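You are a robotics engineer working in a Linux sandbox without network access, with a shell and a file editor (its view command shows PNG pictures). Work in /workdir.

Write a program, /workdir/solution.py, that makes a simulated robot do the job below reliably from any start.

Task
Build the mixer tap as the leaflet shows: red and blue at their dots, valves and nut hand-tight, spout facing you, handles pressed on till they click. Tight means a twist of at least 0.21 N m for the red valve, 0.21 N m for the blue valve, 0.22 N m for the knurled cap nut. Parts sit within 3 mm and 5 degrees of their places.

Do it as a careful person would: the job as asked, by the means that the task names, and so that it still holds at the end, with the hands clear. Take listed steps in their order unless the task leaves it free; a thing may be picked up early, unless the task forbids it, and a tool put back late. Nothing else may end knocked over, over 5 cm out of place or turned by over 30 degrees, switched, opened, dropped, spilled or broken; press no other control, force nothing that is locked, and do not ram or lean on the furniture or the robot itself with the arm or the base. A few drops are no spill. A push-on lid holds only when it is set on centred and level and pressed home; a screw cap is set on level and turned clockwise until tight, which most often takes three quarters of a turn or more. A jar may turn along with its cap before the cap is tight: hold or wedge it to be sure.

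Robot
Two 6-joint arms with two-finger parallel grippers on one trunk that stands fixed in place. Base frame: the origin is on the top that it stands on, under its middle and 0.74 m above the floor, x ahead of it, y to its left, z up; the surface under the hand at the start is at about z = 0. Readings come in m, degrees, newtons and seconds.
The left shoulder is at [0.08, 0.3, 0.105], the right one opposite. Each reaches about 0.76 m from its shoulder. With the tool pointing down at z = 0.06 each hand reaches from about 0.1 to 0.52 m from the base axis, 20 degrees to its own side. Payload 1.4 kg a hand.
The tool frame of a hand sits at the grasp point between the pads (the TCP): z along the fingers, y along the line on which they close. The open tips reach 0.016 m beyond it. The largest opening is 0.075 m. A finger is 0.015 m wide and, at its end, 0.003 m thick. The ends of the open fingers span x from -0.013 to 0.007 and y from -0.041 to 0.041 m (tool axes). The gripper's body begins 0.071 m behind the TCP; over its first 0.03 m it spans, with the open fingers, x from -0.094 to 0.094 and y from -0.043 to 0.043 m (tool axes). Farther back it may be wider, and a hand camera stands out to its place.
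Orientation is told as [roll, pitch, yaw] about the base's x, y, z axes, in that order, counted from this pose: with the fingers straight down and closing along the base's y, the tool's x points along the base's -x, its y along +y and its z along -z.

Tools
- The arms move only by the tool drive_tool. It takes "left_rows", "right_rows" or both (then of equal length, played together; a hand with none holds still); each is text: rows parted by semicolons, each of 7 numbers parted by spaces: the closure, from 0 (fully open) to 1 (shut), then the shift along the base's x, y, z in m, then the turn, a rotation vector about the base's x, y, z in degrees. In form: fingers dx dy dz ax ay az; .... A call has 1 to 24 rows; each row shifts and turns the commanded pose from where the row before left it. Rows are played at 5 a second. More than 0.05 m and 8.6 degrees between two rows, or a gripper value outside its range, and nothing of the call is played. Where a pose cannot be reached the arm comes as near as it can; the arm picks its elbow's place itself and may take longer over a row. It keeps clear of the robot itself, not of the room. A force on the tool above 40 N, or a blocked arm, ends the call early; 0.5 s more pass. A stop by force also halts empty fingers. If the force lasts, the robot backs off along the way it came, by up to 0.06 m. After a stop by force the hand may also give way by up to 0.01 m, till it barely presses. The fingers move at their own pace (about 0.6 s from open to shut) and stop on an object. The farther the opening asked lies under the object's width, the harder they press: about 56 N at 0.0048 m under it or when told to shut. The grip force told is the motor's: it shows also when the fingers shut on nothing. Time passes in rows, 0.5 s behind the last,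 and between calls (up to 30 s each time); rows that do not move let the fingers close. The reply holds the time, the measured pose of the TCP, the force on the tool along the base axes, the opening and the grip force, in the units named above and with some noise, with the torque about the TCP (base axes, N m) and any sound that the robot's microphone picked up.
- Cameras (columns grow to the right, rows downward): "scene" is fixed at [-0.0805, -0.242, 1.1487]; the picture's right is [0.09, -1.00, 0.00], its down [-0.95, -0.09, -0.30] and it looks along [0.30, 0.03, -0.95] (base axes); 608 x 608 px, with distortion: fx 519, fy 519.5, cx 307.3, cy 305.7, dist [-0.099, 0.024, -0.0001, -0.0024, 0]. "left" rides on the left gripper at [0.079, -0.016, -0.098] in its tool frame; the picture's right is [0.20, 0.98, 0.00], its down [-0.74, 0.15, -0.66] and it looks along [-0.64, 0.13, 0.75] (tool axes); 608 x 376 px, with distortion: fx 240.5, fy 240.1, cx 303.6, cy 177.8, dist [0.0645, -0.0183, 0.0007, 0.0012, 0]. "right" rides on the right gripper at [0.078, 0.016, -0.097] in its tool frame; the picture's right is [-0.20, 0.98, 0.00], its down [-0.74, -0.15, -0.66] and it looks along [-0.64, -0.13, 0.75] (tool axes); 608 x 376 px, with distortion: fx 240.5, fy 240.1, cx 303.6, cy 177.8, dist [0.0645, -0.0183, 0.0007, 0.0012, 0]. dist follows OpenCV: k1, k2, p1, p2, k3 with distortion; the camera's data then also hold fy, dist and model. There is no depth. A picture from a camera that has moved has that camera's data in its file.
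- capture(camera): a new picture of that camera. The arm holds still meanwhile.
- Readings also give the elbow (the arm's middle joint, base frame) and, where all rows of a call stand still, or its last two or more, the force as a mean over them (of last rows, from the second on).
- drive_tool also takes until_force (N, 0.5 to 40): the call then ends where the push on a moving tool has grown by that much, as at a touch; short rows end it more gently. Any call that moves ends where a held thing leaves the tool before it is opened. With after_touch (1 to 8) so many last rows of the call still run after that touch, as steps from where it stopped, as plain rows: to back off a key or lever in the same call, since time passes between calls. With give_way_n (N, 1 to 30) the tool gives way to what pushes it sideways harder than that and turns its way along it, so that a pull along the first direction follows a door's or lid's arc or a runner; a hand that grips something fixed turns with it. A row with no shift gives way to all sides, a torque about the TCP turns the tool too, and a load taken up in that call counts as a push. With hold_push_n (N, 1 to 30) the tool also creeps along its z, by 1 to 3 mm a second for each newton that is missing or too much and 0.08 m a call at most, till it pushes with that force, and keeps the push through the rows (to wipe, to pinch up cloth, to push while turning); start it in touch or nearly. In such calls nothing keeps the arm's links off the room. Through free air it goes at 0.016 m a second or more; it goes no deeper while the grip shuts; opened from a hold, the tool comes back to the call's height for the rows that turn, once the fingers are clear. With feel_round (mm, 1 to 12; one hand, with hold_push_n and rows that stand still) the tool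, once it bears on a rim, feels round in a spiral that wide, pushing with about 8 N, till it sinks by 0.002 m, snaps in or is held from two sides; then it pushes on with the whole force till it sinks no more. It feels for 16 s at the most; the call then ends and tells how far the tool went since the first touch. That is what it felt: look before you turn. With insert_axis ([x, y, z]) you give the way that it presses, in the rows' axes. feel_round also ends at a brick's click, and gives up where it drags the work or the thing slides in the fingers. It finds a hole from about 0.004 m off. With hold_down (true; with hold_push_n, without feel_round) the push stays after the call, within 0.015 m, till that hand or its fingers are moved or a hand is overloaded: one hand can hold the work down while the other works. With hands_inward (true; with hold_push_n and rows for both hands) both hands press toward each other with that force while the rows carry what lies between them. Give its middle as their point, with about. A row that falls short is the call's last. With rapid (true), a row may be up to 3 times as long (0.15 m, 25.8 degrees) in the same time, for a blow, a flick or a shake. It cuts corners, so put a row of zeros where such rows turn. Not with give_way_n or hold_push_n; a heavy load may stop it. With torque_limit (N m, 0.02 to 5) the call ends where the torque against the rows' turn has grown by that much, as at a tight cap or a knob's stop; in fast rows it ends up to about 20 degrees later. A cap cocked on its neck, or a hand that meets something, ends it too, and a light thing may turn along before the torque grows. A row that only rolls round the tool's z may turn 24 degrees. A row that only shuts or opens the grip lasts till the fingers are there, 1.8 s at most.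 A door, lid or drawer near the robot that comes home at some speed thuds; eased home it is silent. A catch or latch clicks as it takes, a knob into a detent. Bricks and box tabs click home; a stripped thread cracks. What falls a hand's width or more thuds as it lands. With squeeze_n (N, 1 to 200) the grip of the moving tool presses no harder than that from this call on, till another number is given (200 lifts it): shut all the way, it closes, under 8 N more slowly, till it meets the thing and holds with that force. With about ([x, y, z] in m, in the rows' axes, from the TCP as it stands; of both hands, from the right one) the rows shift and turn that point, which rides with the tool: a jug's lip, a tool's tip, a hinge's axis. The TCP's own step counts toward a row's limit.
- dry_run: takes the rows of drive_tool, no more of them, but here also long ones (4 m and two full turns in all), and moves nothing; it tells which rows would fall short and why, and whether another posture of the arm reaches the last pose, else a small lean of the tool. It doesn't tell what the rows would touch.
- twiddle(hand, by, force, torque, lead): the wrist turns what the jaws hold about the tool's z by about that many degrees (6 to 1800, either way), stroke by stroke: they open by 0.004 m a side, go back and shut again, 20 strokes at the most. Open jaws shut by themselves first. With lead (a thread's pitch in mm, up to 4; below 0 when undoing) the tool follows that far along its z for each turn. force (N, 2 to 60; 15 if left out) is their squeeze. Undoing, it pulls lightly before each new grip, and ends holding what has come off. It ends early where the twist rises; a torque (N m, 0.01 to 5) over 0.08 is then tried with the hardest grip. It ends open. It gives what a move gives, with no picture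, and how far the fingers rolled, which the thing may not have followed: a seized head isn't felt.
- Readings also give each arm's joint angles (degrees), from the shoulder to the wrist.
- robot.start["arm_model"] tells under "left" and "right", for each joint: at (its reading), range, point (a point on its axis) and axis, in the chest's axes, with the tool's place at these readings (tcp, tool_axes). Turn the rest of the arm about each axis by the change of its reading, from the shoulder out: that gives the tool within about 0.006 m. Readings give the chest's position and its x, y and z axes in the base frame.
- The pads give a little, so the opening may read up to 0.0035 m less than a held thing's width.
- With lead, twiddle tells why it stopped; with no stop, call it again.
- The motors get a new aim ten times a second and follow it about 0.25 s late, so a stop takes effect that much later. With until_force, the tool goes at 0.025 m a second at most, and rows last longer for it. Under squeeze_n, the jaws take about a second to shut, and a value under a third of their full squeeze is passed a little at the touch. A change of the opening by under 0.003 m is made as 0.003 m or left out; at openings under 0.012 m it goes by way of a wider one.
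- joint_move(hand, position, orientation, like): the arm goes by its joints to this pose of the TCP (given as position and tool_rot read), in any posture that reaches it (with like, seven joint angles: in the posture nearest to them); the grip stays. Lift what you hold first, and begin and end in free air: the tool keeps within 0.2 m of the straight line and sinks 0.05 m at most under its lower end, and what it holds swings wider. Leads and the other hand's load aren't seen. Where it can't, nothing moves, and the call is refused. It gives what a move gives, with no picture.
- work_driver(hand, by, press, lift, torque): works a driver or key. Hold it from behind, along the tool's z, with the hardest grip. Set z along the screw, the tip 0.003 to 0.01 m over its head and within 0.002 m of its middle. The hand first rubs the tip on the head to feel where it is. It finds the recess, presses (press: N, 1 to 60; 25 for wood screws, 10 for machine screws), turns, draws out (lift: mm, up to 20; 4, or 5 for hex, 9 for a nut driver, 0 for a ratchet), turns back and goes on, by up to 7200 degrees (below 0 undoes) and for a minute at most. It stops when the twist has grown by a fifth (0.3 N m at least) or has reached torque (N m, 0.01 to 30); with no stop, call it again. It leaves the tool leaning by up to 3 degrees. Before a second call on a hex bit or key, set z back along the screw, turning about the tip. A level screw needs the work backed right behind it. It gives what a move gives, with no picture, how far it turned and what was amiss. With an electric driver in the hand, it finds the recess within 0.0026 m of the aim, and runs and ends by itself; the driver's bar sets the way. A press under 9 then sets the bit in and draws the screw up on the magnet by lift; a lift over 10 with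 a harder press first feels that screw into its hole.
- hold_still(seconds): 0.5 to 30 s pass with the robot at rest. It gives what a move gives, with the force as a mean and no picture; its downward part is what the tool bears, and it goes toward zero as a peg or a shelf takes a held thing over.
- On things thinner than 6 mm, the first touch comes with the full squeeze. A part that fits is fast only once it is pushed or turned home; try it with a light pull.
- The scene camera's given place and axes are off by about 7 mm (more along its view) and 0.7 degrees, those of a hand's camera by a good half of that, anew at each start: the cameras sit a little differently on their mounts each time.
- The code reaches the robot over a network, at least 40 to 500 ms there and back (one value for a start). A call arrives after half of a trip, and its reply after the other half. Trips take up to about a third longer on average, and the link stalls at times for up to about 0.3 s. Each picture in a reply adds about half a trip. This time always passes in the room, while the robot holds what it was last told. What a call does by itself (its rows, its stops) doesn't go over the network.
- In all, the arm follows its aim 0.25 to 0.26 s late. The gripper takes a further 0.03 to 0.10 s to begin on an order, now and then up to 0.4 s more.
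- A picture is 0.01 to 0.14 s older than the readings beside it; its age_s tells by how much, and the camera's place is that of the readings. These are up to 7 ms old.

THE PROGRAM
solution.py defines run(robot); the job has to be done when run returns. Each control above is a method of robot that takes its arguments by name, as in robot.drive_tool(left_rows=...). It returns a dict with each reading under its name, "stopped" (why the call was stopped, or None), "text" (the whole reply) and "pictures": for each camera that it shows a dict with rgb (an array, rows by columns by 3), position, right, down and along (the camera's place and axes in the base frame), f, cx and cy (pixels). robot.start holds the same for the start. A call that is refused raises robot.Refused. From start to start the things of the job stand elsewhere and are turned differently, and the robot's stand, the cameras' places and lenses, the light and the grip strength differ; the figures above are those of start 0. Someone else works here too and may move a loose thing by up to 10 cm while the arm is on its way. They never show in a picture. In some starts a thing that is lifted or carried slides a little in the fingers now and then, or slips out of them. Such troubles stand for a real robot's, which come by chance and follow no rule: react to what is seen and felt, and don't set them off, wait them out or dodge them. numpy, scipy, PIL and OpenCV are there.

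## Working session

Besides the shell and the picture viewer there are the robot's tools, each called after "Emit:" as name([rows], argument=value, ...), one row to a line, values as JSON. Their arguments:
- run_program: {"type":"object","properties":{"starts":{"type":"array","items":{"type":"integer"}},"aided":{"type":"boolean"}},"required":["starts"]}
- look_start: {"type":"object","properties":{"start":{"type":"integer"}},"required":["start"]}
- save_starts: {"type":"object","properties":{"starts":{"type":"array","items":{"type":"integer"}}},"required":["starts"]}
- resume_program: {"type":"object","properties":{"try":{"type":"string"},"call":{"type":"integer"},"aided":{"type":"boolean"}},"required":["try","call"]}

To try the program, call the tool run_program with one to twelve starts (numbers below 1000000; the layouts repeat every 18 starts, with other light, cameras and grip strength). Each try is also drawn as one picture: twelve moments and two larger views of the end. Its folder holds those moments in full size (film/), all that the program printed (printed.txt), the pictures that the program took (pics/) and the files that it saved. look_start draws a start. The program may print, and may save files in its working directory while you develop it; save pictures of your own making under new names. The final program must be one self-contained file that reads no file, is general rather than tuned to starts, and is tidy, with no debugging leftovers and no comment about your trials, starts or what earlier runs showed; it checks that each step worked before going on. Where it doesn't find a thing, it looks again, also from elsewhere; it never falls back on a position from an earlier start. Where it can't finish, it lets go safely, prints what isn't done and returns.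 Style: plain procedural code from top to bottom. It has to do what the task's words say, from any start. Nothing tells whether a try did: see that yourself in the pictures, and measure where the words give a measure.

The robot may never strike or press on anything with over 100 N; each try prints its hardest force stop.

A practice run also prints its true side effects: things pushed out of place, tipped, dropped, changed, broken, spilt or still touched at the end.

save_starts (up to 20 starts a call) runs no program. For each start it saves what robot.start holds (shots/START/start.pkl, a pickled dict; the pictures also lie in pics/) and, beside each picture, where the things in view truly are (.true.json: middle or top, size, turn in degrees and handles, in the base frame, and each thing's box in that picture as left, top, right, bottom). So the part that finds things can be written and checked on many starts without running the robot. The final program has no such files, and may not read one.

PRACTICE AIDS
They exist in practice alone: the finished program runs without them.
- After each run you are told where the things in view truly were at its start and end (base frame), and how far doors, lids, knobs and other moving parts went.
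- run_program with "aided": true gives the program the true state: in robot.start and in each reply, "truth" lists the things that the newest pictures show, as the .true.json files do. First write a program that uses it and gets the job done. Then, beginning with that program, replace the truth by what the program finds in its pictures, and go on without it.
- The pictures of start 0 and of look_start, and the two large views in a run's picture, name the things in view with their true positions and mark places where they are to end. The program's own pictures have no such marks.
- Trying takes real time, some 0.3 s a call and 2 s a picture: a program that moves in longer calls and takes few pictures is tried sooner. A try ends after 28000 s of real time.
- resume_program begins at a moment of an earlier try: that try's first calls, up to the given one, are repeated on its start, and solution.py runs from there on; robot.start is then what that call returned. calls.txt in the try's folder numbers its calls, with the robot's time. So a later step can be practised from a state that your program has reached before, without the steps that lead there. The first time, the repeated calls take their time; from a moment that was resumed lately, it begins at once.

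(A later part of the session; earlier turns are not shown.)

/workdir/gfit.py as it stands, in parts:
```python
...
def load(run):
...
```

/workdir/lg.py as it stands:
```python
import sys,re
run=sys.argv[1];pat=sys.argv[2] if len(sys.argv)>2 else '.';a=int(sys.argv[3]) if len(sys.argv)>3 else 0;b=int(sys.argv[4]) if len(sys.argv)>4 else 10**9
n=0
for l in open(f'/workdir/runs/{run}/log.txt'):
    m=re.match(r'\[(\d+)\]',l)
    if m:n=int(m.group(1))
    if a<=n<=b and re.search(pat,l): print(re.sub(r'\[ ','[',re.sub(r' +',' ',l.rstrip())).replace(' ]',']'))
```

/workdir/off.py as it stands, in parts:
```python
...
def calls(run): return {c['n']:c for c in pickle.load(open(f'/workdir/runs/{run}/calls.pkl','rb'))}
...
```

```bash
cd /workdir; export OMP_NUM_THREADS=1 OPENBLAS_NUM_THREADS=1; python - <<'E'
import pickle
for s in (243,254):
    L=pickle.load(open(f'runs/041_start{s}/calls.pkl','rb'))
    for c in L:
        st=c['reply'].get('stopped')
        if st and 'torque' not in st and 'twist' not in st: print(s,c['n'],c['name'],st[:200],c['reply']['right_position'],c['reply']['right_force'])
E
python lg.py 041_start246 'peck|STEP 12|hold|HELD|inserted' 1000 1173 | cut -c1-170 | head -70
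```

```text
243 319 drive_tool stopped in row 1 (right hand): the force on the tool passed its limit at 40 N (the readings are from after the stop); the commanded pose is now the measured one [0.2943, -0.1842, 0.1047] [0.1, -0.6, -0.7]
[1005] hold red handle 0.47 0.71 0 [-0.62 1.99 -0.12 1.01 -0.04 0.12] 49.0 bank 0.03
[1007] hold red handle 0.52 0.73 0 [2.11 -0.35 0.32 -0.6 0.05 1.07] 49.0 bank -0.01
[1007] HELD est-true [-0.57 -1.82 0.75] along ray -2.0 tilt 0.5 true 2
[1009] hold red handle 0.57 0.87 0 [-0.18 0.6 0.91 0.2 0.14 -0.41] 49.0 bank -0.94
[1009] HELD est-true [-1.16 -0.2 0.01] along ray -0.3 tilt 0.7 true 2
[1013] peck 0.0 0.0 [-0.39 -0.46 2.55]
[1016] pecked [1.09 -0.28 -0.78] inside -6
[1018] hold red handle 0.54 0.89 0 [-1.28 0.58 0.1 0.09 -0.25 0.08] 49.0 bank -1.18
[1018] HELD est-true [-0.41 -0.15 0.04] along ray -0.2 tilt 0.5 true 2
[1020] peck -0.54 1.14 [-0.46 1.18 1.92]
[1023] pecked [-0.37 1.15 -0.85] inside -6
[1025] hold red handle 0.48 0.78 0 [1.46 -0.23 -0.1 0.08 -0. 0.85] 49.0 bank -0.93
[1025] HELD est-true [-0.7 -1.77 0.41] along ray -1.9 tilt 0.3 true 3
[1027] peck -0.92 -1.41 [-0.41 -1.83 3.13]
[1030] pecked [-1.8 -1.27 0.27] inside -6
[1032] hold red handle 0.55 0.87 0 [-1.86 0.79 -0.62 0.17 0.05 0.3] 49.0 bank -0.5
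[1032] HELD est-true [0.06 0.84 -0.5] along ray 0.9 tilt 0.7 true 3
[1036] peck -0.1 -1.97 [-0.01 -1.77 3.11]
[1039] pecked [0.35 -1.28 -0.77] inside -6
[1041] hold red handle 0.5 0.77 0 [0.99 -0.07 -1.01 0.04 -0.12 0.3] 49.0 bank 0.6
[1041] HELD est-true [-0.24 1.13 -1.04] along ray 1.2 tilt 1.3 true 4
[1046] peck 0.33 2.39 [0.2 2.75 4.35]
[1050] pecked [0.05 2.49 -1.06] inside -6
[1052] hold red handle 0.5 0.78 0 [0.44 -0.09 0.14 0.01 -0. 0.69] 49.0 bank 0.5
[1052] HELD est-true [-0.15 2.3 -0.51] along ray 2.3 tilt 0.4 true 3
[1056] peck -0.09 -3.11 [0.05 -3.47 1.94]
[1059] pecked [0.82 -1.91 -1.03] inside -6
[1061] hold red handle 0.52 0.84 0 [-1.8 -0.05 -0.39 0. 0.08 -0.46] 49.0 bank 0.72
[1061] HELD est-true [0.05 1.73 -0.86] along ray 1.8 tilt 0.2 true 3
[1063] peck -0.71 -3.77 [-0.3 -3.38 2.67]
[1066] pecked [-0.52 -3.41 -0.92] inside -6
[1068] hold red handle 0.51 0.79 0 [1.13 0.14 -0.34 -0.01 0.05 -0.31] 49.0 bank 1.16
[1068] HELD est-true [0.13 1.57 -0.48] along ray 1.6 tilt 0.6 true 2
[1074] peck 0.29 1.22 [-0.17 1.9 3.01]
[1078] pecked [-1.08 1.12 -1.72] inside -6
[1080] hold red handle 0.5 0.81 0 [0.49 0.14 -0.23 0.01 -0.21 -0.27] 49.0 bank 1.43
[1080] HELD est-true [0.63 1.1 -0.78] along ray 1.3 tilt 0.5 true 3
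[1082] peck 0.47 3.26 [0.83 3.67 2.9]
[1085] pecked [0.65 5.27 -0.65] inside -6
[1087] hold red handle 0.48 0.8 0 [-0.15 0.07 0.11 0.03 -0.2 -0.49] 49.0 bank 1.31
[1087] HELD est-true [0.75 -1.4 0.48] along ray -1.4 tilt 0.8 true 3
[1091] peck 0.95 1.59 [0.97 1.77 3.19]
[1094] pecked [1.74 3.09 0.48] inside -6
[1096] hold red handle 0.48 0.76 0 [-1.24 -0.26 0.39 -0.04 0.29 1.24] 49.0 bank 0.8
[1096] HELD est-true [-0.02 1.93 -0.78] along ray 2.0 tilt 0.6 true 3
[1099] peck -0.11 -0.51 [-0.18 -0.33 4.12]
[1104] pecked [0.95 0.21 -8.32] inside -6
[1108] hold red handle 0.45 0.7 0 [4.07 -0.08 0.39 -0.02 0.18 0.11] 49.0 bank 0.82
[1108] HELD est-true [-1.04 1.03 -0.92] along ray 1.0 tilt 1.1 true 4
[1108] inserted [-0.86 0.25 117.08] 1.15 lag 4.84
[1136] hold blue handle 0.45 0.74 0.0 [-0.94 0.25 -0.07 0.16 -0.07 -0.31] 48.7 bank -0.46
[1138] hold blue handle 0.47 0.72 0.0 [1.44 0.8 -0.1 -0.08 -0.22 1.15] 48.7 bank 0.41
[1138] HELD est-true [0.49 -0.96 -1.09] along ray 1.2 tilt 0.2 true 1
[1141] hold blue handle 0.48 0.79 0 [-0.04 -1.59 -0.49 -0.04 -0.31 0.74] 48.7 bank 0.79
[1141] HELD est-true [0.99 -0.87 -1.58] along ray 1.8 tilt 1.5 true 1
[1145] peck 0.0 0.0 [-0.29 0.23 2.89]
[1150] pecked [1.02 -0.89 -9.03] inside -6
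[1153] hold blue handle 0.47 0.74 0 [0.05 0.18 -0.7 -0.06 -0.12 0.52] 48.7 bank 1.4
[1153] HELD est-true [1.36 -1.76 -2.63] along ray 2.9 tilt 1.0 true 1
[1153] inserted [1.31 -2.01 116.37] 1.01 lag 2.47
```

```bash
cd /workdir; export OMP_NUM_THREADS=1 OPENBLAS_NUM_THREADS=1; python - <<'E'
import pickle,numpy as np
np.set_printoptions(precision=3,suppress=True,linewidth=200)
for s,a,b in ((243,312,323),(244,111,121)):
    L=pickle.load(open(f'runs/041_start{s}/calls.pkl','rb'))
    for c in L:
        if a<=c['n']<=b:
            r=c['reply'];kw=dict(c['kw']);rows=kw.pop('right_rows','')
            print(s,c['n'],c['name'],kw,len(rows.split(';')),rows[:110],'|',r['right_position'],r['right_tool_rot'],r['right_force'],r['right_moment'],r['right_joint angles'],r['right_opening'],(r.get('stopped') or '')[:60])
E
python lg.py 041_start243 '.' 305 330 | cut -c1-200;python lg.py 041_start244 '.' 100 118 | cut -c1-200; cat src/b_move.py
```

```text
[305] gripped 29.0 52.5 [0.48 0.67 9.54]
[307] hold blue valve 0.66 0.91 0 [0.46 0.19 0.2 0.94 0.02 1.] 29.0 bank 0.5
[310] tap 0.91 274 [-0.43 -0.19 -0.04 0.12 -0.8 1.62]
[310] hold blue valve 0.63 0.71 0 [-0.71 -1.67 -0.32 0.44 -0.09 1.67] 29.0 bank -0.28
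[310] HELD est-true [0.17 0.01 -1.95] along ray 1.8 tilt 2.5 true 2
[311] settle [-0.6 0.76 -0.2] [0.0, 1.2, -0.2]
[312] tap 0.86 287 [-0.32 -0.01 -0.18 0.36 -0.94 0.73]
[312] hold blue valve 0.63 0.79 0 [0.04 -0.8 0.02 -0.02 -0.11 0.58] 29.0 bank -0.24
[312] HELD est-true [-0.11 1.05 -1.83] along ray 2.1 tilt 0.6 true 1
[313] settle [-1.09 0.98 1.06] [-0.6, 0.8, 0.3]
[314] settle [-0.68 0.02 -0.72] [-1.1, 0.2, 0.3]
[314] peck 0.0 0.0 [-0.68 0.02 2.28]
[315] lower 3.0 2.1 [-0.3, 0.8, -0.2]
[316] lower 6.0 5.0 [-0.1, 1.0, 0.6]
[317] lower 9.0 8.28 [-0.8, 2.4, -0.3]
[318] lower 12.0 11.66 [0.4, -0.5, 0.3]
[318] pecked [-0.52 0.54 -9.38] inside -6.0
[319] stopped stopped in row 1 (right hand): the force on the tool passed its limit at 40 N (the readings are from after the stop); the commanded pose is now the measured one []
[319] lower 3.0 1.64 [0.1, -0.6, -0.7]
[320] lower 6.0 2.65 [0.3, -0.1, 2.6]
[321] lower 8.47 2.83 [0.1, -1.0, 3.1]
[322] lower 10.76 2.91 [-0.6, -0.4, 4.0]
[323] tap 0.91 206 [0.02 -0.04 -0.03 -0.21 0.5 -1.12]
[323] hold blue valve 0.66 0.74 0 [0.05 -1.9 0.03 -0. -0.04 0.24] 29.0 bank -0.17
[323] HELD est-true [0.05 -0.41 0.34] along ray -0.5 tilt 2.2 true 0
[323] inserted [0.1 -1.57 74.36] 2.15 lag 8.2
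[327] tap 0.89 307 [-0.75 -0.36 -0.05 0.62 -1.05 1.18]
[327] fitted blue valve 0.67 0.84 1.0 [0.25 -0.25 2.55] tilt 0.99 yaw 79.85
[327] TRUE [0. -76. 105.] est-true [0.06 0.25 -1.25] tilt 0 yaw -106.0
[327] strokes 180.0 0.0 [37.71 0.33 107.85 71.72 90.86 -82.26]
[100] settle [4.31 0.55 2.52] [-3.2, 1.6, 0.3]
[101] settle [1.9 -0.08 -0.2] [0.8, 0.7, 1.1]
[102] inspect shroud 0.43 0.47 0.61 0.9 [0.09 0.34 -1.34 0.81 -2.39 0.14]
[102] other 179.38 0.48 10.7 against 0.69 9.95
[103] settle [2.56 2.66 4.83] [-0.3, 1.7, 0.5]
[104] settle [2.8 2.46 5.57] [1.3, 2.9, 2.0]
[105] settle [0.8 1.64 1.27] [1.3, 1.3, 1.8]
[106] settle [0.29 1.85 0.26] [-1.9, 5.1, 2.2]
[107] settle [0.29 1.74 0.35] [-0.6, 4.7, 1.9]
[108] settle [-0.13 1.78 -0.26] [-5.0, 5.7, 2.6]
[109] settle [-1.18 2.29 -1.82] [-3.2, 5.3, 2.2]
[110] settle [-0.15 1.89 -1.89] [-2.8, 7.3, 2.3]
[111] gripped 42.4 57.4 [-1.64 -1.56 5.6]
[114] hold shroud 0.64 0.7 0.0 [0. 2.2 -0.37 0.63 0.03 -4.12] 42.4 bank 0.37
[116] hold shroud 0.69 0.83 0 [0. -0.9 0.04 0.12 -0.23 1.22] 42.4 bank 0.33
[117] stopped stopped in row 3 (right hand): the arm was blocked; the commanded pose is now the measured one []
[117] settle [24.13 -6.52 82.06] [0.4, -0.1, -0.7]
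[118] stopped stopped in row 8 (right hand): the arm was blocked; the commanded pose is now the measured one []
[118] TROUBLE the hand met something
# ---------------------------------------------------------------- room to move

FINGER_TIP = 15.0
FINGER_BACK = [[5.5, 0.1, 14.6], [6.3, 2.5, 14.7], [6.3, 7.5, -12.6], [6.3, 13.9, -28.2], [6.3, 22.6, -48.9],
               [6.3, 26, -56], [6.3, 27, -75]]
FINGER_PAD = [[5.5, 0.1, 14.6], [-4.5, 0, 14.5], [-17.4, 0.1, 0.4], [-32.1, 1.1, -15.7], [-46.8, 2.1, -32.2],
              [-80, 2, -70]]
FINGER_BALLS = np.array(
    [[x, out, z, r] for z, out, r, xs in (
        (13.5, 1.5, 2, (-4, 0, 4)), (8, 2, 2.5, (-9, -2, 4)), (1, 2.5, 3, (-14, -5, 4)),
        (-9, 3.5, 4.5, (-21, -9, 3)), (-23, 6, 7, (-31, -16, 0)), (-41, 10, 11, (-46, -25, -4)),
        (-60, 12, 14, (-74, -50, -27, -6))) for x in xs])
HAND_BALLS = np.array(
    [[x, y, -88, 20] for x in (-76, -44, -10) for y in (-28, 0, 28)]
    + [[-44, 0, -125, 34], [-44, 0, -166, 46], [20, 12, -110, 8], [50, 16, -110, 8], [84, 16, -107, 20]])
ARM_BALLS = np.array([[0, 0, 0, 55], [60, 0, 60, 50], [150, 0, 60, 45], [245, 0, 60, 50]])
WRIST_BALLS = np.array([[62, 0, -74, 40], [40, 0, -10, 42]])
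HIGH_POSTURES = backward(shift([[280, 0, 270], [195, 0, 235], [400, 0, 250]]) @ attitude(0, [35, 24, 42]))


def block(centre, half, top, rounding=0.0, yaw=0.0):
    """An upright obstacle with a rounded rectangle for its footprint."""
    return [centre[0], centre[1], np.cos(np.radians(yaw)), np.sin(np.radians(yaw)),
            half[0] - rounding, half[1] - rounding, rounding, top]


def pillar(centre, radius, top):
    return block(centre, (radius, radius), top, radius)


def distances(points, blocks):
    """The distance from each point to each obstacle."""
    cx, cy, cos, sin, hx, hy, rounding, top = np.array(blocks, np.float32).T
    points = points.astype(np.float32)
    x, y = points[..., 0, None] - cx, points[..., 1, None] - cy
    a, b = abs(x * cos + y * sin) - hx, abs(y * cos - x * sin) - hy
    side = np.hypot(np.maximum(a, 0), np.maximum(b, 0)) + np.minimum(np.maximum(a, b), 0) - rounding
    above = points[..., 2, None] - top
    return np.hypot(np.maximum(side, 0), np.maximum(above, 0)) + np.minimum(np.maximum(side, above), 0)


def hand_balls(opening):
    fingers = [FINGER_BALLS * [1, side, 1, 1] + [0, side * opening / 2, 0, 0] for side in (1, -1)]
    return np.concatenate(fingers + [HAND_BALLS])


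def clearances(poses, balls, blocks):
    """The room between each obstacle and the balls, carried by each pose."""
    poses = np.reshape(poses, (-1, 4, 4))
    pieces = [(distances(carry(poses[i:i + 50], balls[:, :3]), blocks) - balls[:, 3:]).min(1)
              for i in range(0, len(poses), 50)]
    return np.concatenate(pieces + [np.zeros((0, len(blocks)))])


def arm_room(q, balls, blocks):
    """The room between each obstacle and the arm or the hand's balls, at each set of joint angles."""
    forearm, wrist = arm_foot(S.errors) @ np.array(joint_frames(q + S.errors[:6])[2:4])
    return np.min([clearances(true_tool(q), balls, blocks), clearances(forearm, ARM_BALLS, blocks),
                   clearances(wrist, WRIST_BALLS, blocks)], axis=0)


# ---------------------------------------------------------------- moving

def take_reading(reply):
    S.reading = reply
    pose = shift(np.array(reply["right_position"]) * 1000)
    pose[:3, :3] = Rotation.from_euler("xyz", reply["right_tool_rot"], degrees=True).as_matrix()
    told = np.delete(reply["right_joint angles"], 2)
    finer = backward(inverse(ARM_FOOT) @ pose @ DOWN)
    S.q = finer if np.all(abs(finer - told) < 1) else told
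    S.opening = reply["right_opening"] * 1000


def tool():
    return true_tool(S.q)


def row_texts(path, closure):
    poses = forward(np.array(path))
    turns = numbers(poses[1:] @ inverse(poses[:-1]))[:, :3]
    steps = np.diff(origin(poses), axis=0) / 1000
    return ["%.4f %.6f %.6f %.6f %.4f %.4f %.4f" % (closure, *step, *turn) for step, turn in zip(steps, turns)]


def drive(rows, **options):
    """Plays rows and tells whether they went to their end."""
    for i in range(0, len(rows), 24):
        try:
            take_reading(S.robot.drive_tool(right_rows=";".join(rows[i:i + 24]), **options))
        except S.robot.Refused as refusal:
            raise Failed("a move was refused: %s" % refusal)
        if S.reading["stopped"] or "out of reach" in S.reading["text"]:
            note("stopped", S.reading["stopped"], [l for l in S.reading["text"].split("\n") if "reach" in l])  #D
            return False
    return True


def play(path, **options):
    """Shifts the arm's aim along a path of joint angles."""
    return drive(row_texts(path, S.closure), **options)


def joint_line(a, b, step=28.0):
    ends = forward(np.array([a, b]))
    turn = length(numbers(ends[1] @ inverse(ends[0]))[:3])
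    count = int(max(length(origin(ends[1]) - origin(ends[0])) / step, turn / 6.5, abs(b - a).max() / 6.5)) + 1
    while True:
        path = a + (b - a) * np.linspace(0, 1, count + 1)[:, None]
        poses = forward(path)
        turns = length(numbers(poses[1:] @ inverse(poses[:-1]))[:, :3])
        if turns.max() < 8 and length(np.diff(origin(poses), axis=0)).max() < 1.5 * step:
            return path
        count += 1


def route(start, goal, balls, blocks, margin=18.0):
    """A path of joint angles that rises just as far as it must to keep clear of things."""
    best, best_room = None, -np.inf
    shares = sorted(itertools.product((0, 0.2, 0.45, 1), repeat=2), key=sum)
    for unroll, high, (a, b) in itertools.product((0, 1), HIGH_POSTURES, shares):
        corners = [start] + [q + share * (high - q) * [0, 1, 1, 1, 1, unroll]
                             for q, share in ((start, a), (goal, b)) if share] + [goal]
        fine = np.concatenate([joint_line(p, q, 12) for p, q in zip(corners, corners[1:])])
        room = arm_room(fine, balls, blocks)
        way = np.r_[0, np.cumsum(length(np.diff(origin(forward(fine)), axis=0)))][:, None]
        need = np.minimum(margin, np.minimum(room[0] + 0.2 * way, room[-1] + 0.2 * (way[-1] - way)) - 3)
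        if (room - need).min() > best_room:
            best, best_room = corners, (room - need).min()
        if best_room >= 0:
            break
    if best_room < -margin / 2:
        raise Failed("no clear way for the arm")
    return np.concatenate([joint_line(p, q) for p, q in zip(best, best[1:])])


def travel(goal):
    """Goes through free air to these joint angles."""
    for _ in range(2):
        path = route(S.q, goal, moving_balls(), obstacles() + [HEADROOM])
        went = play(np.r_[path, path[-1:]])
        check_hold()
        if went:
            return
    raise Failed("the arm was stopped on its way")


def try_travel(goal):
    try:
        travel(goal)
    except Failed:
        return False
    return True


def reachable(poses):
    """Asks the robot whether the arm can take these poses, one after the other, without meeting its body."""
    q = joints_for(np.array(poses))
    highs = [np.r_[end[0], HIGH_POSTURES[0][1:]] for end in (S.q, q[0])]
    path = np.r_[np.linspace(S.q, highs[0], 4), np.linspace(*highs, 7)[1:], np.linspace(highs[1], q[0], 5)[1:], q[1:]]
    try:
        text = S.robot.dry_run(right_rows=";".join(row_texts(path, 0.3)))["text"]
    except S.robot.Refused:
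        return True
    short = re.search(r"fall short: row ([\d, ]+)", text)
    note("dry run", text[:150]) if short else 0  #D
    return not short or int(re.findall(r"\d+", short[1])[-1]) < len(path) - len(q)


def glide(pose, step=12.0, **options):
    """Goes straight to a pose from where the tool has got to."""
    start = tool()
    way = np.r_[numbers(pose @ inverse(start))[:3], origin(pose) - origin(start)]
    count = int(max(length(way[3:]) / step, length(way[:3]) / 6)) + 1
    moves = np.linspace(0, 1, count + 1)[:, None] * way
    path = joints_for(shift(origin(start)) @ motion(moves) @ shift(-origin(start)) @ start)
    if np.isnan(path).any():
        raise Failed("a pose is out of reach")
    return play(path, **options)


def lifted(pose, height):
    return shift(height * UP) @ pose


def raised(pose, height):
    """A pose of the tool so much higher, leaning outward where the arm can't reach it otherwise."""
    pivot = shift(origin(pose)) @ spin(2, bearing(origin(pose)))
    poses = lifted(pivot @ spin(1, -np.arange(0, 31, 3)) @ inverse(pivot) @ pose, height)
    return poses[np.argmax(np.minimum(joint_margin(joints_for(poses)), 3))]


def withdraw(height):
    goal = raised(tool(), height)
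    for _ in range(2):
        if goal[2, 3] - tool()[2, 3] > 8:
            glide(goal, 10)


def nudge(way, step=12.0, **options):
    """Shifts the arm's aim, whether the tool can follow or not."""
    count = int(length(np.array(way, float)) / step) + 1
    row = "%.4f %.6f %.6f %.6f 0 0 0" % (S.closure, *(arm_foot(S.errors)[:3, :3].T @ way / count / 1000))
    return drive([row] * count, **options)


def set_opening(opening, **options):
    S.closure = float(np.clip(1 - opening / 75, 0, 1))
    play([S.q, S.q], **options)


def look():
    picture = S.robot.capture(camera="right")["pictures"]["right"]
    view = make_view(picture, S.q, S.opening)
    view.call = S.robot.count  #D
    return view

Traceback (most recent call last):
  File "<stdin>", line 8, in <module>
KeyError: 'right_position'
```

```bash
cd /workdir; export OMP_NUM_THREADS=1 OPENBLAS_NUM_THREADS=1; python - <<'E'
import pickle,numpy as np
np.set_printoptions(precision=3,suppress=True,linewidth=200)
for s,a,b in ((243,317,320),(244,111,121)):
    L=pickle.load(open(f'runs/041_start{s}/calls.pkl','rb'))
    for c in L:
        if a<=c['n']<=b:
            r=c['reply'];kw=dict(c['kw']);rows=kw.pop('right_rows','')
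            if 'right_position' not in r: print(s,c['n'],c['name']);continue
            print(s,c['n'],c['name'],kw,len(rows.split(';')),rows[:70],'|',r['right_position'],r['right_tool_rot'],r['right_force'],r['right_moment'],r['right_joint angles'],r['right_opening'],(r.get('stopped') or '')[:60])
E
python lg.py 041_start244 'take|prepare|STEP|TROUBLE' 0 200 | cut -c1-200; grep -c "arm was blocked" runs/03[5-9]*/log.txt runs/041*/log.txt 2>/dev/null| grep -v ":0"
```

```text
243 317 drive_tool {} 1 1.0000 -0.000018 0.000015 -0.003000 0 0 0 | [0.295, -0.1858, 0.1097] [0.6, 61.5, -88.2] [-0.8, 2.4, -0.3] [0.0, -0.02, 0.0] [-12.5, 10.5, 0.0, 128.7, 64.2, 31.3, 62.8] 0.029 
243 318 drive_tool {} 1 1.0000 -0.000018 0.000015 -0.003000 0 0 0 | [0.2946, -0.1845, 0.1063] [0.6, 61.6, -88.0] [0.4, -0.5, 0.3] [-0.05, 0.05, 0.02] [-12.2, 11.0, 0.0, 129.1, 63.3, 31.2, 62.8] 0.029 
243 319 drive_tool {} 1 1.0000 -0.000018 0.000015 -0.003000 0 0 0 | [0.2943, -0.1842, 0.1047] [0.9, 61.4, -87.6] [0.1, -0.6, -0.7] [0.03, 0.01, 0.01] [-12.1, 11.1, 0.0, 129.3, 62.8, 31.3, 62.9] 0.029 stopped in row 1 (right hand): the force on the tool passed 
243 320 drive_tool {} 1 1.0000 -0.000018 0.000015 -0.003000 0 0 0 | [0.2946, -0.1842, 0.1037] [1.1, 61.3, -87.5] [0.3, -0.1, 2.6] [-0.31, -0.02, 0.02] [-12.1, 11.1, 0.0, 129.4, 62.3, 31.4, 63.1] 0.029 
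244 111 drive_tool {'squeeze_n': 200} 1 1.0000 0.000000 0.000000 0.000000 0.0000 -0.0000 0.0000 | [0.5975, -0.4542, 0.0329] [-4.3, -49.5, -27.1] [-1.1, 4.3, 3.0] [-0.47, -0.05, -0.09] [-12.2, 36.7, 0.0, 88.7, 6.9, 105.6, 10.0] 0.0424 
244 112 drive_tool {} 5 1.0000 0.000030 0.000001 0.008028 -0.0002 -0.0011 0.0000;1.0000 0.0000 | [0.5859, -0.4509, 0.0399] [-4.8, -44.7, -26.5] [1.5, 3.3, -1.9] [-0.32, -0.06, 0.0] [-12.4, 36.1, 0.0, 85.1, 15.8, 104.6, 10.3] 0.0424 
244 113 drive_tool {} 4 1.0000 0.002936 -0.000823 0.008282 -0.4655 -1.1109 -0.0583;1.0000 0.00 | [0.59, -0.4518, 0.064] [-4.5, -47.0, -26.9] [2.9, 2.2, -1.9] [-0.14, -0.02, -0.01] [-12.3, 34.1, 0.0, 83.9, 16.8, 105.0, 10.3] 0.0424 
244 114 capture
244 115 drive_tool {} 20 1.0000 -0.011648 0.005823 0.020926 0.9462 0.5802 0.7973;1.0000 -0.0130 | [0.5129, -0.3598, 0.126] [-11.9, -57.9, 60.6] [-0.8, 4.7, 0.4] [-0.05, -0.12, 0.01] [-21.2, 19.0, 0.0, 94.4, 34.8, 37.7, -59.3] 0.0424 
244 116 capture
244 117 drive_tool {} 8 1.0000 -0.003087 0.000908 -0.011114 -0.4617 1.1153 0.0800;1.0000 -0.00 | [0.513, -0.3589, 0.1194] [-11.3, -57.2, 60.2] [0.4, -0.1, -0.7] [-0.02, -0.03, 0.03] [-20.9, 19.5, 0.0, 94.7, 34.6, 38.4, -59.6] 0.0424 stopped in row 3 (right hand): the arm was blocked; the comm
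244 118 drive_tool {} 8 1.0000 0.003241 -0.000851 0.010185 0 0 0;1.0000 0.003241 -0.000851 0.0 | [0.5285, -0.3555, 0.1839] [-6.2, -56.3, 56.7] [3.0, -1.6, 2.2] [0.02, 0.04, 0.03] [-19.7, 24.7, 0.0, 71.7, 55.1, 38.9, -59.3] 0.0424 stopped in row 8 (right hand): the arm was blocked; the comm
244 119 drive_tool {} 4 1.0000 0.000011 0.000032 0.008734 0.0003 0.0005 -0.0000;1.0000 0.00000 | [0.5268, -0.3562, 0.2179] [-5.8, -56.2, 56.3] [-2.4, 2.0, -2.3] [-0.02, 0.01, 0.01] [-19.8, 26.5, 0.0, 61.1, 64.2, 38.9, -59.3] 0.0424 
244 120 drive_tool {} 4 1.0000 -0.000003 0.000038 0.008714 0.0006 0.0013 -0.0001;1.0000 -0.000 | [0.5264, -0.3557, 0.2511] [-5.4, -56.1, 56.0] [-3.5, 3.2, -3.1] [0.01, -0.05, -0.03] [-19.8, 30.7, 0.0, 46.5, 74.9, 38.9, -59.4] 0.0424 
244 121 drive_tool {} 4 1.0000 0.000032 0.000026 0.008726 -0.0859 -0.7430 0.0015;1.0000 0.0000 | [0.5282, -0.3572, 0.2876] [-11.1, -57.3, 60.8] [-1.9, 1.3, -1.8] [-0.05, 0.0, -0.01] [-20.1, 35.4, 0.0, 30.3, 83.1, 38.4, -59.3] 0.0424 
[54] prepare red valve 1.87
[54] prepare blue valve inf
[59] take blue valve lean 100 cost 9.68 [0. 0. 26.] 30 5 5.5 slack 0 [39.14 44.33 64.24 62.8 86.19 -25.53]
[81] prepare large ring 4.38
[82] prepare large ring 7.17
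[83] prepare small ring 3.98
[84] prepare small ring 5.89
[85] prepare washer 1.7
[86] prepare washer 2.13
[87] prepare spout 2.09
[88] prepare red handle 3.49
[89] prepare blue handle 1.66
[90] prepare shroud 1.58
[91] prepare shroud 9.77
[96] take shroud lean 50 cost 11.41 [0. 0. 30.] 44 9 3.0 slack 0 [-12.03 35.83 90.22 5.32 104.44 9.15]
[118] TROUBLE the hand met something
[171] prepare red valve 1.87
[172] prepare blue valve 6.78
[173] prepare large ring 4.38
[174] prepare large ring 7.17
[175] prepare small ring 3.98
[176] prepare small ring 5.97
[177] prepare washer 1.79
[178] prepare washer 2.13
[179] prepare spout 2.09
[180] prepare red handle 3.49
[181] prepare blue handle 1.66
[182] prepare shroud 1.58
[184] prepare nut 4.05
[185] prepare shroud 1.58
[185] === STEP 0 washer
[187] take washer lean 10 cost 1.79 [0. 0. 2.5] 34 3.5 5.5 slack 0 [61.74 32.8 81.22 55.8 86.41 -20.39]
runs/041_start244/log.txt:2
```

```bash
cd /workdir; export OMP_NUM_THREADS=1 OPENBLAS_NUM_THREADS=1; grep -n -A12 "def joint_margin" src/a_base.py; grep -n "LIMIT\|RANGE" src/a_base.py | head; grep -n -A22 "def pose_costs" src/g_plan.py; cat > q5.py <<'E'
import pickle,glob,numpy as np,collections
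np.set_printoptions(precision=1,suppress=True,linewidth=200)
Q=[];ST=[]
for f in sorted(glob.glob('runs/0[2-4]*/calls.pkl')):
    try: L=pickle.load(open(f,'rb'))
    except Exception: continue
    for c in L:
        r=c['reply']
        if 'right_joint angles' not in r: continue
        q=np.delete(r['right_joint angles'],2);st=r.get('stopped') or ''
        Q.append(q)
        if 'blocked' in st or 'force on the tool' in st:
            print(f[5:18],c['n'],q,np.array(r['right_position'])*1000,r['right_force'],st[:75].replace('(right hand)',''))
Q=np.array(Q);print(len(Q));print(np.histogram(Q[:,4],np.arange(0,181,10)))
E
python q5.py | tail -70
```

```text
181:def joint_margin(q):
182-    return np.nan_to_num(np.minimum(q - LIMITS[0], LIMITS[1] - q).min(-1), nan=-99)
183-
184-
185-def attitude(heading, lean):
186-    """Fingers down, closing level, and leaning toward the heading."""
187-    return spin(2, heading) @ spin(1, -np.asarray(lean, float)) @ DOWN
188-
189-
190-def bearing(point):
191-    return azimuth(point - origin(arm_foot(S.errors)))
192-
193-
114:LIMITS = np.array([[-148, -88, 2, -88, 2, -118], [173, 118, 175, 88, 178, 118]])
182:    return np.nan_to_num(np.minimum(q - LIMITS[0], LIMITS[1] - q).min(-1), nan=-99)
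12:def pose_costs(poses, rise, opening, blocks, slack=0):
13-    """How awkward it is to come down by so much to each of these poses of the tool; infinite where it can't be.
14-
15-    With slack the fingers may come so much nearer to all obstacles but the first, the table.
16-    """
17-    q = joints_for(poses)
18-    high = joints_for(shift(rise * UP) @ poses)
19-    margin = np.minimum(joint_margin(q), joint_margin(high))
20-    stretch = np.nan_to_num(np.minimum(q[:, 2], high[:, 2]))
21-    costs = np.full(len(poses), np.inf)
22-    good = np.flatnonzero((margin > 5) & (stretch > 30))
23-    if len(good):
24-        balls = hand_balls(opening)
25-        balls[:, 3] += np.clip((-balls[:, 2] - 10) / 16, 0, 4)
26-        room = arm_room(q[good], balls, blocks)
27-        if slack:
28-            room[:, 1:] = np.minimum(room[:, 1:] + slack, arm_room(q[good], balls[balls[:, 2] < -50], blocks[1:]))
29-        costs[good] = (np.where(room.min(1) > -0.6, 0, np.inf) + (np.clip(1 - room / 7, 0, 2) ** 2).sum(1) * 4
30-                       + np.clip(1 - margin[good] / 20, 0, 1) * 2 + np.clip(1 - stretch[good] / 60, 0, 1) * 3
31-                       + (q[good, 5] / 130) ** 2 + ((q[good, 4] - 90) / 50) ** 2
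32-                       + np.clip(abs(q[good, 0]) / 15 - 5, 0, None) ** 2 + np.clip(q[good, 2] / 10 - 14, 0, None))
33-    return costs
34-
022_start7/ca 986 [-26.8 -18.  144.5  27.3 113.3  39.9] [ 261.3 -446.5   30.3] [-2.2, 1.2, 2.2] stopped in row 1 : the force on the tool passed its limit at 40
025_start18/c 130 [-70.6   9.8 103.2  62.1  67.9  68.2] [ 259.7 -564.3  111.3] [0.5, 1.1, 1.2] stopped in row 23 : the arm was blocked; the commanded pose is 
025_start18/c 131 [-71.    9.6 104.3  60.7  64.4  71.6] [ 267.  -565.1  114.8] [0.3, 0.0, -0.1] stopped in row 4 : the arm was blocked; the commanded pose is n
025_start18/c 134 [-72.1   9.6 105.8  59.7  61.6  73.8] [ 267.5 -564.8  114.1] [0.0, -0.4, -0.1] stopped in row 4 : the arm was blocked (forearm on something ou
025_start18/c 135 [-72.8   9.6 106.5  59.6  60.4  74.7] [ 266.6 -564.6  113.5] [0.1, 0.1, 0.1] stopped in row 3 : the arm was blocked; the commanded pose is n
025_start18/c 138 [-73.7   9.7 107.4  59.4  59.3  75.8] [ 263.8 -564.5  111.4] [2.0, 0.1, 0.1] stopped in row 3 : the arm was blocked; the commanded pose is n
025_start18/c 139 [-74.2   9.8 107.7  59.5  58.8  76.1] [ 262.4 -564.2  110.9] [0.3, 0.4, 0.0] stopped in row 3 : the arm was blocked (forearm on something ou
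025_start18/c 142 [-74.7   9.8 108.2  59.3  58.3  76.6] [ 260.6 -564.5  109.5] [-0.4, 0.6, 0.1] stopped in row 3 : the arm was blocked (forearm on something ou
025_start18/c 143 [-75.5  10.  108.7  59.7  57.7  77.1] [ 257.2 -564.2  108.1] [1.5, -0.3, 0.3] stopped in row 4 : the arm was blocked (forearm on something ou
025_start18/c 146 [-76.1  10.2 108.9  60.2  57.5  77.3] [ 254.6 -563.9  106.6] [0.8, 0.4, 0.7] stopped in row 4 : the arm was blocked; the commanded pose is n
025_start18/c 147 [-76.6  10.4 108.9  60.8  57.5  77.6] [ 251.9 -563.6  105.9] [-0.3, 1.2, 0.8] stopped in row 4 : the arm was blocked (forearm on something ou
025_start18/c 150 [-76.9  10.4 109.1  60.8  57.6  77.5] [ 250.1 -563.8  105.1] [-0.8, 0.9, 1.3] stopped in row 4 : the arm was blocked (forearm on something ou
025_start18/c 153 [-77.4  10.5 108.8  61.8  57.7  77.6] [ 247.2 -563.3  105.8] [0.6, 0.0, 1.2] stopped in row 2 : the arm was blocked (forearm on something ou
025_start18/c 154 [-77.5  10.1 110.   59.4  57.7  78. ] [ 247.4 -566.9  102.6] [0.5, 0.1, 0.4] stopped in row 7 : the arm was blocked (forearm on something ou
025_start18/c 156 [-77.6   9.9 111.7  55.1  57.6  77.9] [ 248.6 -573.1   96.2] [0.6, 0.3, 1.1] stopped in row 6 : the arm was blocked (forearm on something ou
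025_start18/c 157 [-77.6   9.9 112.3  54.1  57.6  77.8] [ 248.4 -573.9   94. ] [0.5, 0.8, 0.6] stopped in row 3 : the arm was blocked (forearm on something ou
025_start18/c 158 [-77.9  10.1 112.8  53.4  57.4  77.9] [ 247.3 -574.4   91. ] [-0.1, 0.7, 0.5] stopped in row 3 : the arm was blocked; the commanded pose is n
025_start18/c 159 [-78.2  10.5 113.6  52.7  57.6  78. ] [ 245.5 -574.6   85.6] [1.0, -0.1, -0.1] stopped in row 5 : the arm was blocked (forearm on something ou
025_start18/c 170 [-72.8  12.3 107.9  62.   64.3  54.2] [ 243.7 -541.    84. ] [0.3, 1.0, -0.2] stopped in row 24 : the arm was blocked; the commanded pose is 
025_start18/c 171 [-73.5  12.3 108.4  61.9  60.8  65.7] [ 254.1 -545.6   90.9] [0.7, 0.4, 0.3] stopped in row 5 : the arm was blocked (forearm on something ou
025_start18/c 174 [-74.2  12.3 109.   61.6  58.6  73.1] [ 258.1 -549.8   94.2] [0.1, 0.0, -0.2] stopped in row 4 : the arm was blocked; the commanded pose is n
025_start18/c 175 [-74.8  12.3 109.3  61.6  57.7  75.9] [ 257.7 -551.7   94.7] [-0.1, -0.2, -0.5] stopped in row 4 : the arm was blocked (forearm on something ou
025_start22/c 837 [  9.3 -41.1 155.9  24.1  72.  -14.3] [ 267.3 -224.2   50.1] [-0.7, -0.1, 0.5] stopped in row 1 : the force on the tool passed its limit at 45
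025_start22/c 839 [  9.3 -40.8 156.9  23.   71.9 -14.1] [ 266.6 -223.9   45.6] [-0.8, 0.2, 1.3] stopped in row 2 : the force on the tool passed its limit at 40
025_start22/c 841 [  9.2 -39.8 160.3  17.7  71.3 -13.7] [ 267.7 -222.7   31.6] [-2.0, 0.3, -0.8] stopped in row 1 : the force on the tool passed its limit at 57
025_start29/c 20 [ 26.5 -41.2 136.3  54.3  79.5  85.5] [ 214.7 -141.1  142.3] [0.1, 0.0, -0.4] stopped in row 7 : the arm was blocked; the commanded pose is n
031_start65/c 657 [ 21.9   2.6 101.8  57.9  89.4   2. ] [ 351.4 -179.7  123.4] [0.3, -0.6, 0.5] stopped in row 1 : the arm was blocked; the commanded pose is n
032_start59/c 858 [ 32.4  23.5 120.2  73.5  71.   26.4] [ 149.  -157.7   29.9] [-0.7, 1.0, 0.2] stopped in row 1 : the arm was blocked (forearm on something ou
032_start59/c 876 [ 32.4  23.8 120.2  72.8  71.3  26. ] [ 150.5 -157.9   27.1] [-1.4, 0.0, 0.0] stopped in row 1 : the arm was blocked (forearm on something ou
032_start59/c 890 [ 24.2   5.5 124.1  73.7  60.2  12.9] [ 158.4 -156.    78.4] [-0.7, 0.2, 0.6] stopped in row 3 : the arm was blocked (forearm on something ou
041_start243/ 319 [-12.1  11.1 129.3  62.8  31.3  62.9] [ 294.3 -184.2  104.7] [0.1, -0.6, -0.7] stopped in row 1 : the force on the tool passed its limit at 40
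041_start244/ 117 [-20.9  19.5  94.7  34.6  38.4 -59.6] [ 513.  -358.9  119.4] [0.4, -0.1, -0.7] stopped in row 3 : the arm was blocked; the commanded pose is n
041_start244/ 118 [-19.7  24.7  71.7  55.1  38.9 -59.3] [ 528.5 -355.5  183.9] [3.0, -1.6, 2.2] stopped in row 8 : the arm was blocked; the commanded pose is n
67365
(array([    0,     0,    44,   350,  1130,   510,  1035,  3645, 31116, 23012,  3225,  1281,   614,   969,   269,   112,    53,     0]), array([  0,  10,  20,  30,  40,  50,  60,  70,  80,  90, 100, 110, 120, 130, 140, 150, 160, 170, 180]))
```

View /workdir/runs/041_start244/film.png

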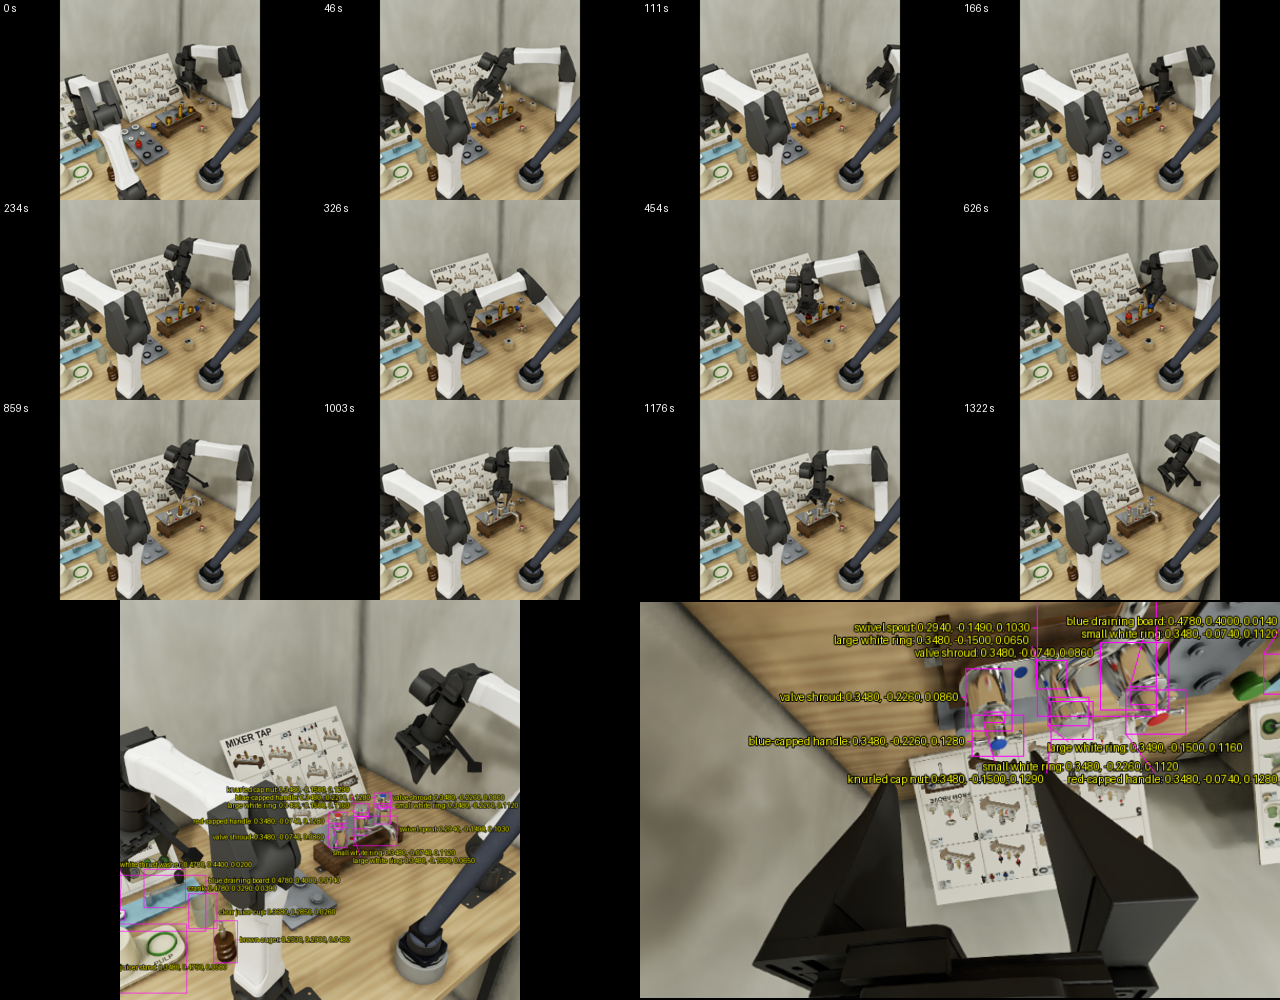

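```bash
cd /workdir; export OMP_NUM_THREADS=1 OPENBLAS_NUM_THREADS=1; grep -n -A22 "def leaflet_blocks" src/*.py | cut -d- -f3- ; grep -n -A14 "def obstacles" src/*.py | cut -d- -f3-; grep -n "S.leaflet" src/*.py; ls runs/041_start244/ runs/041_start244/pics | head -60; cat x3.py | head -30
```

```text
src/d_shapes.py:107:def leaflet_blocks(foot, half_width):
    """The leaflet, which leans back from its foot, as a flight of steps."""
    return [block(carry(foot, [300, 0, 0]), (312 - 0.57 * low, half_width), low + 30, 0, azimuth(foot[:3, 0]))
            for low in range(0, 280, 30)]


def blocks_of(item):
    """A thing as obstacles."""
    blocks = []
    for solid in moved_solids(item.kind.form.solids, item.pose):
        a, b, radius = solid[:3], solid[3:6], solid[6]
        level = length(unit(b - a)[:2])
        half = length((b - a)[:2]) / 2 + radius * np.sqrt(max(1 - level**2, 0))
        blocks.append(block((a + b) / 2, (half, radius), max(a[2], b[2]) + radius * level,
                            min(half, radius) * (level < 0.7), azimuth(b - a)))
    if item.kind.name in SLABS:
        blocks.append(block(origin(item.pose), SLABS[item.kind.name], item.kind.height, 0, azimuth(item.pose[:3, 0])))
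    return blocks


def balls_of(sort):
    """Balls along the rims of a thing's cylinders."""
    balls = []
src/d_shapes.py:159:def obstacles(without=None):
    base = origin(arm_foot(S.errors)) - origin(ARM_FOOT)
    blocks = [block((0, 0), (2000, 2000), S.unknown), pillar(base, 45, 900), pillar(origin(arm_foot(S.errors)), 55, 90)]
    others = [item for item in S.things if item not in (without, S.held)]
    return blocks + ROOM + S.leaflet + S.clutter + [b for item in others for b in blocks_of(item)]


def screens(without=None):
    """The cylinders that may hide something from the camera."""
    return np.concatenate([TAP_SOLIDS] + [moved_solids(item.kind.form.solids, item.pose)
                                          for item in S.things if item is not without])


src/d_shapes.py:163:    return blocks + ROOM + S.leaflet + S.clutter + [b for item in others for b in blocks_of(item)]
src/f_find.py:158:    if not inside or distances(point, S.leaflet + [pillar(origin(arm_foot(S.errors)), 70, 900)]).min() < 0:
src/f_find.py:287:        S.leaflet = leaflet_blocks(leaflet, 222)
src/f_find.py:299:    S.clutter = [pillar(place, 5, 55) for place in places[distances(places, S.leaflet + slabs).min(1) > 14]]
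src/f_find.py:365:                  & (way[:, 0] > -30) & (distances(cells, ROOM + S.leaflet).min(1) > 0)]
src/j_run.py:125:    S.unknown, S.leaflet, S.table_tone = 85, leaflet_blocks(shift([190, 0, 0]), 330), 0
runs/041_start244/:
calls.pkl
calls.txt
cp_cal.pkl
cp_det.pkl
cp_prep.pkl
cp_s1.pkl
cp_s10.pkl
cp_s11.pkl
cp_s12.pkl
cp_s13.pkl
cp_s14.pkl
cp_s2.pkl
cp_s3.pkl
cp_s4.pkl
cp_s5.pkl
cp_s6.pkl
cp_s7.pkl
cp_s8.pkl
cp_s9.pkl
film
film.png
kept.pkl
log.txt
pics
printed.txt
solution.py

runs/041_start244/pics:
000_left.json
000_left.png
000_right.json
000_right.png
000_scene.json
000_scene.png
003_right.json
003_right.png
006_right.json
006_right.png
008_right.json
008_right.png
011_right.json
011_right.png
013_right.json
013_right.png
016_right.json
016_right.png
018_right.json
018_right.png
020_right.json
020_right.png
023_right.json
023_right.png
025_right.json
025_right.png
027_right.json
027_right.png
030_right.json
030_right.png
032_right.json
exec(open('off.py').read())
run=sys.argv[1];restore(run,'det');C=calls(run);K=[k for k in pickle.load(open(f'runs/{run}/kept.pkl','rb')) if k['call'] in eval(sys.argv[2]) and k['tag']!='tap']
ims=[]
for k in K:
    v=kept_view(run,k,C);name,P=k['items'][0];ims.append(overlay(v,[(KINDS[name].form,P,None)],carry(P,KINDS[name].middle),90,2))
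mont(ims,4,'v/a.png',[str(k['call']) for k in K])
```

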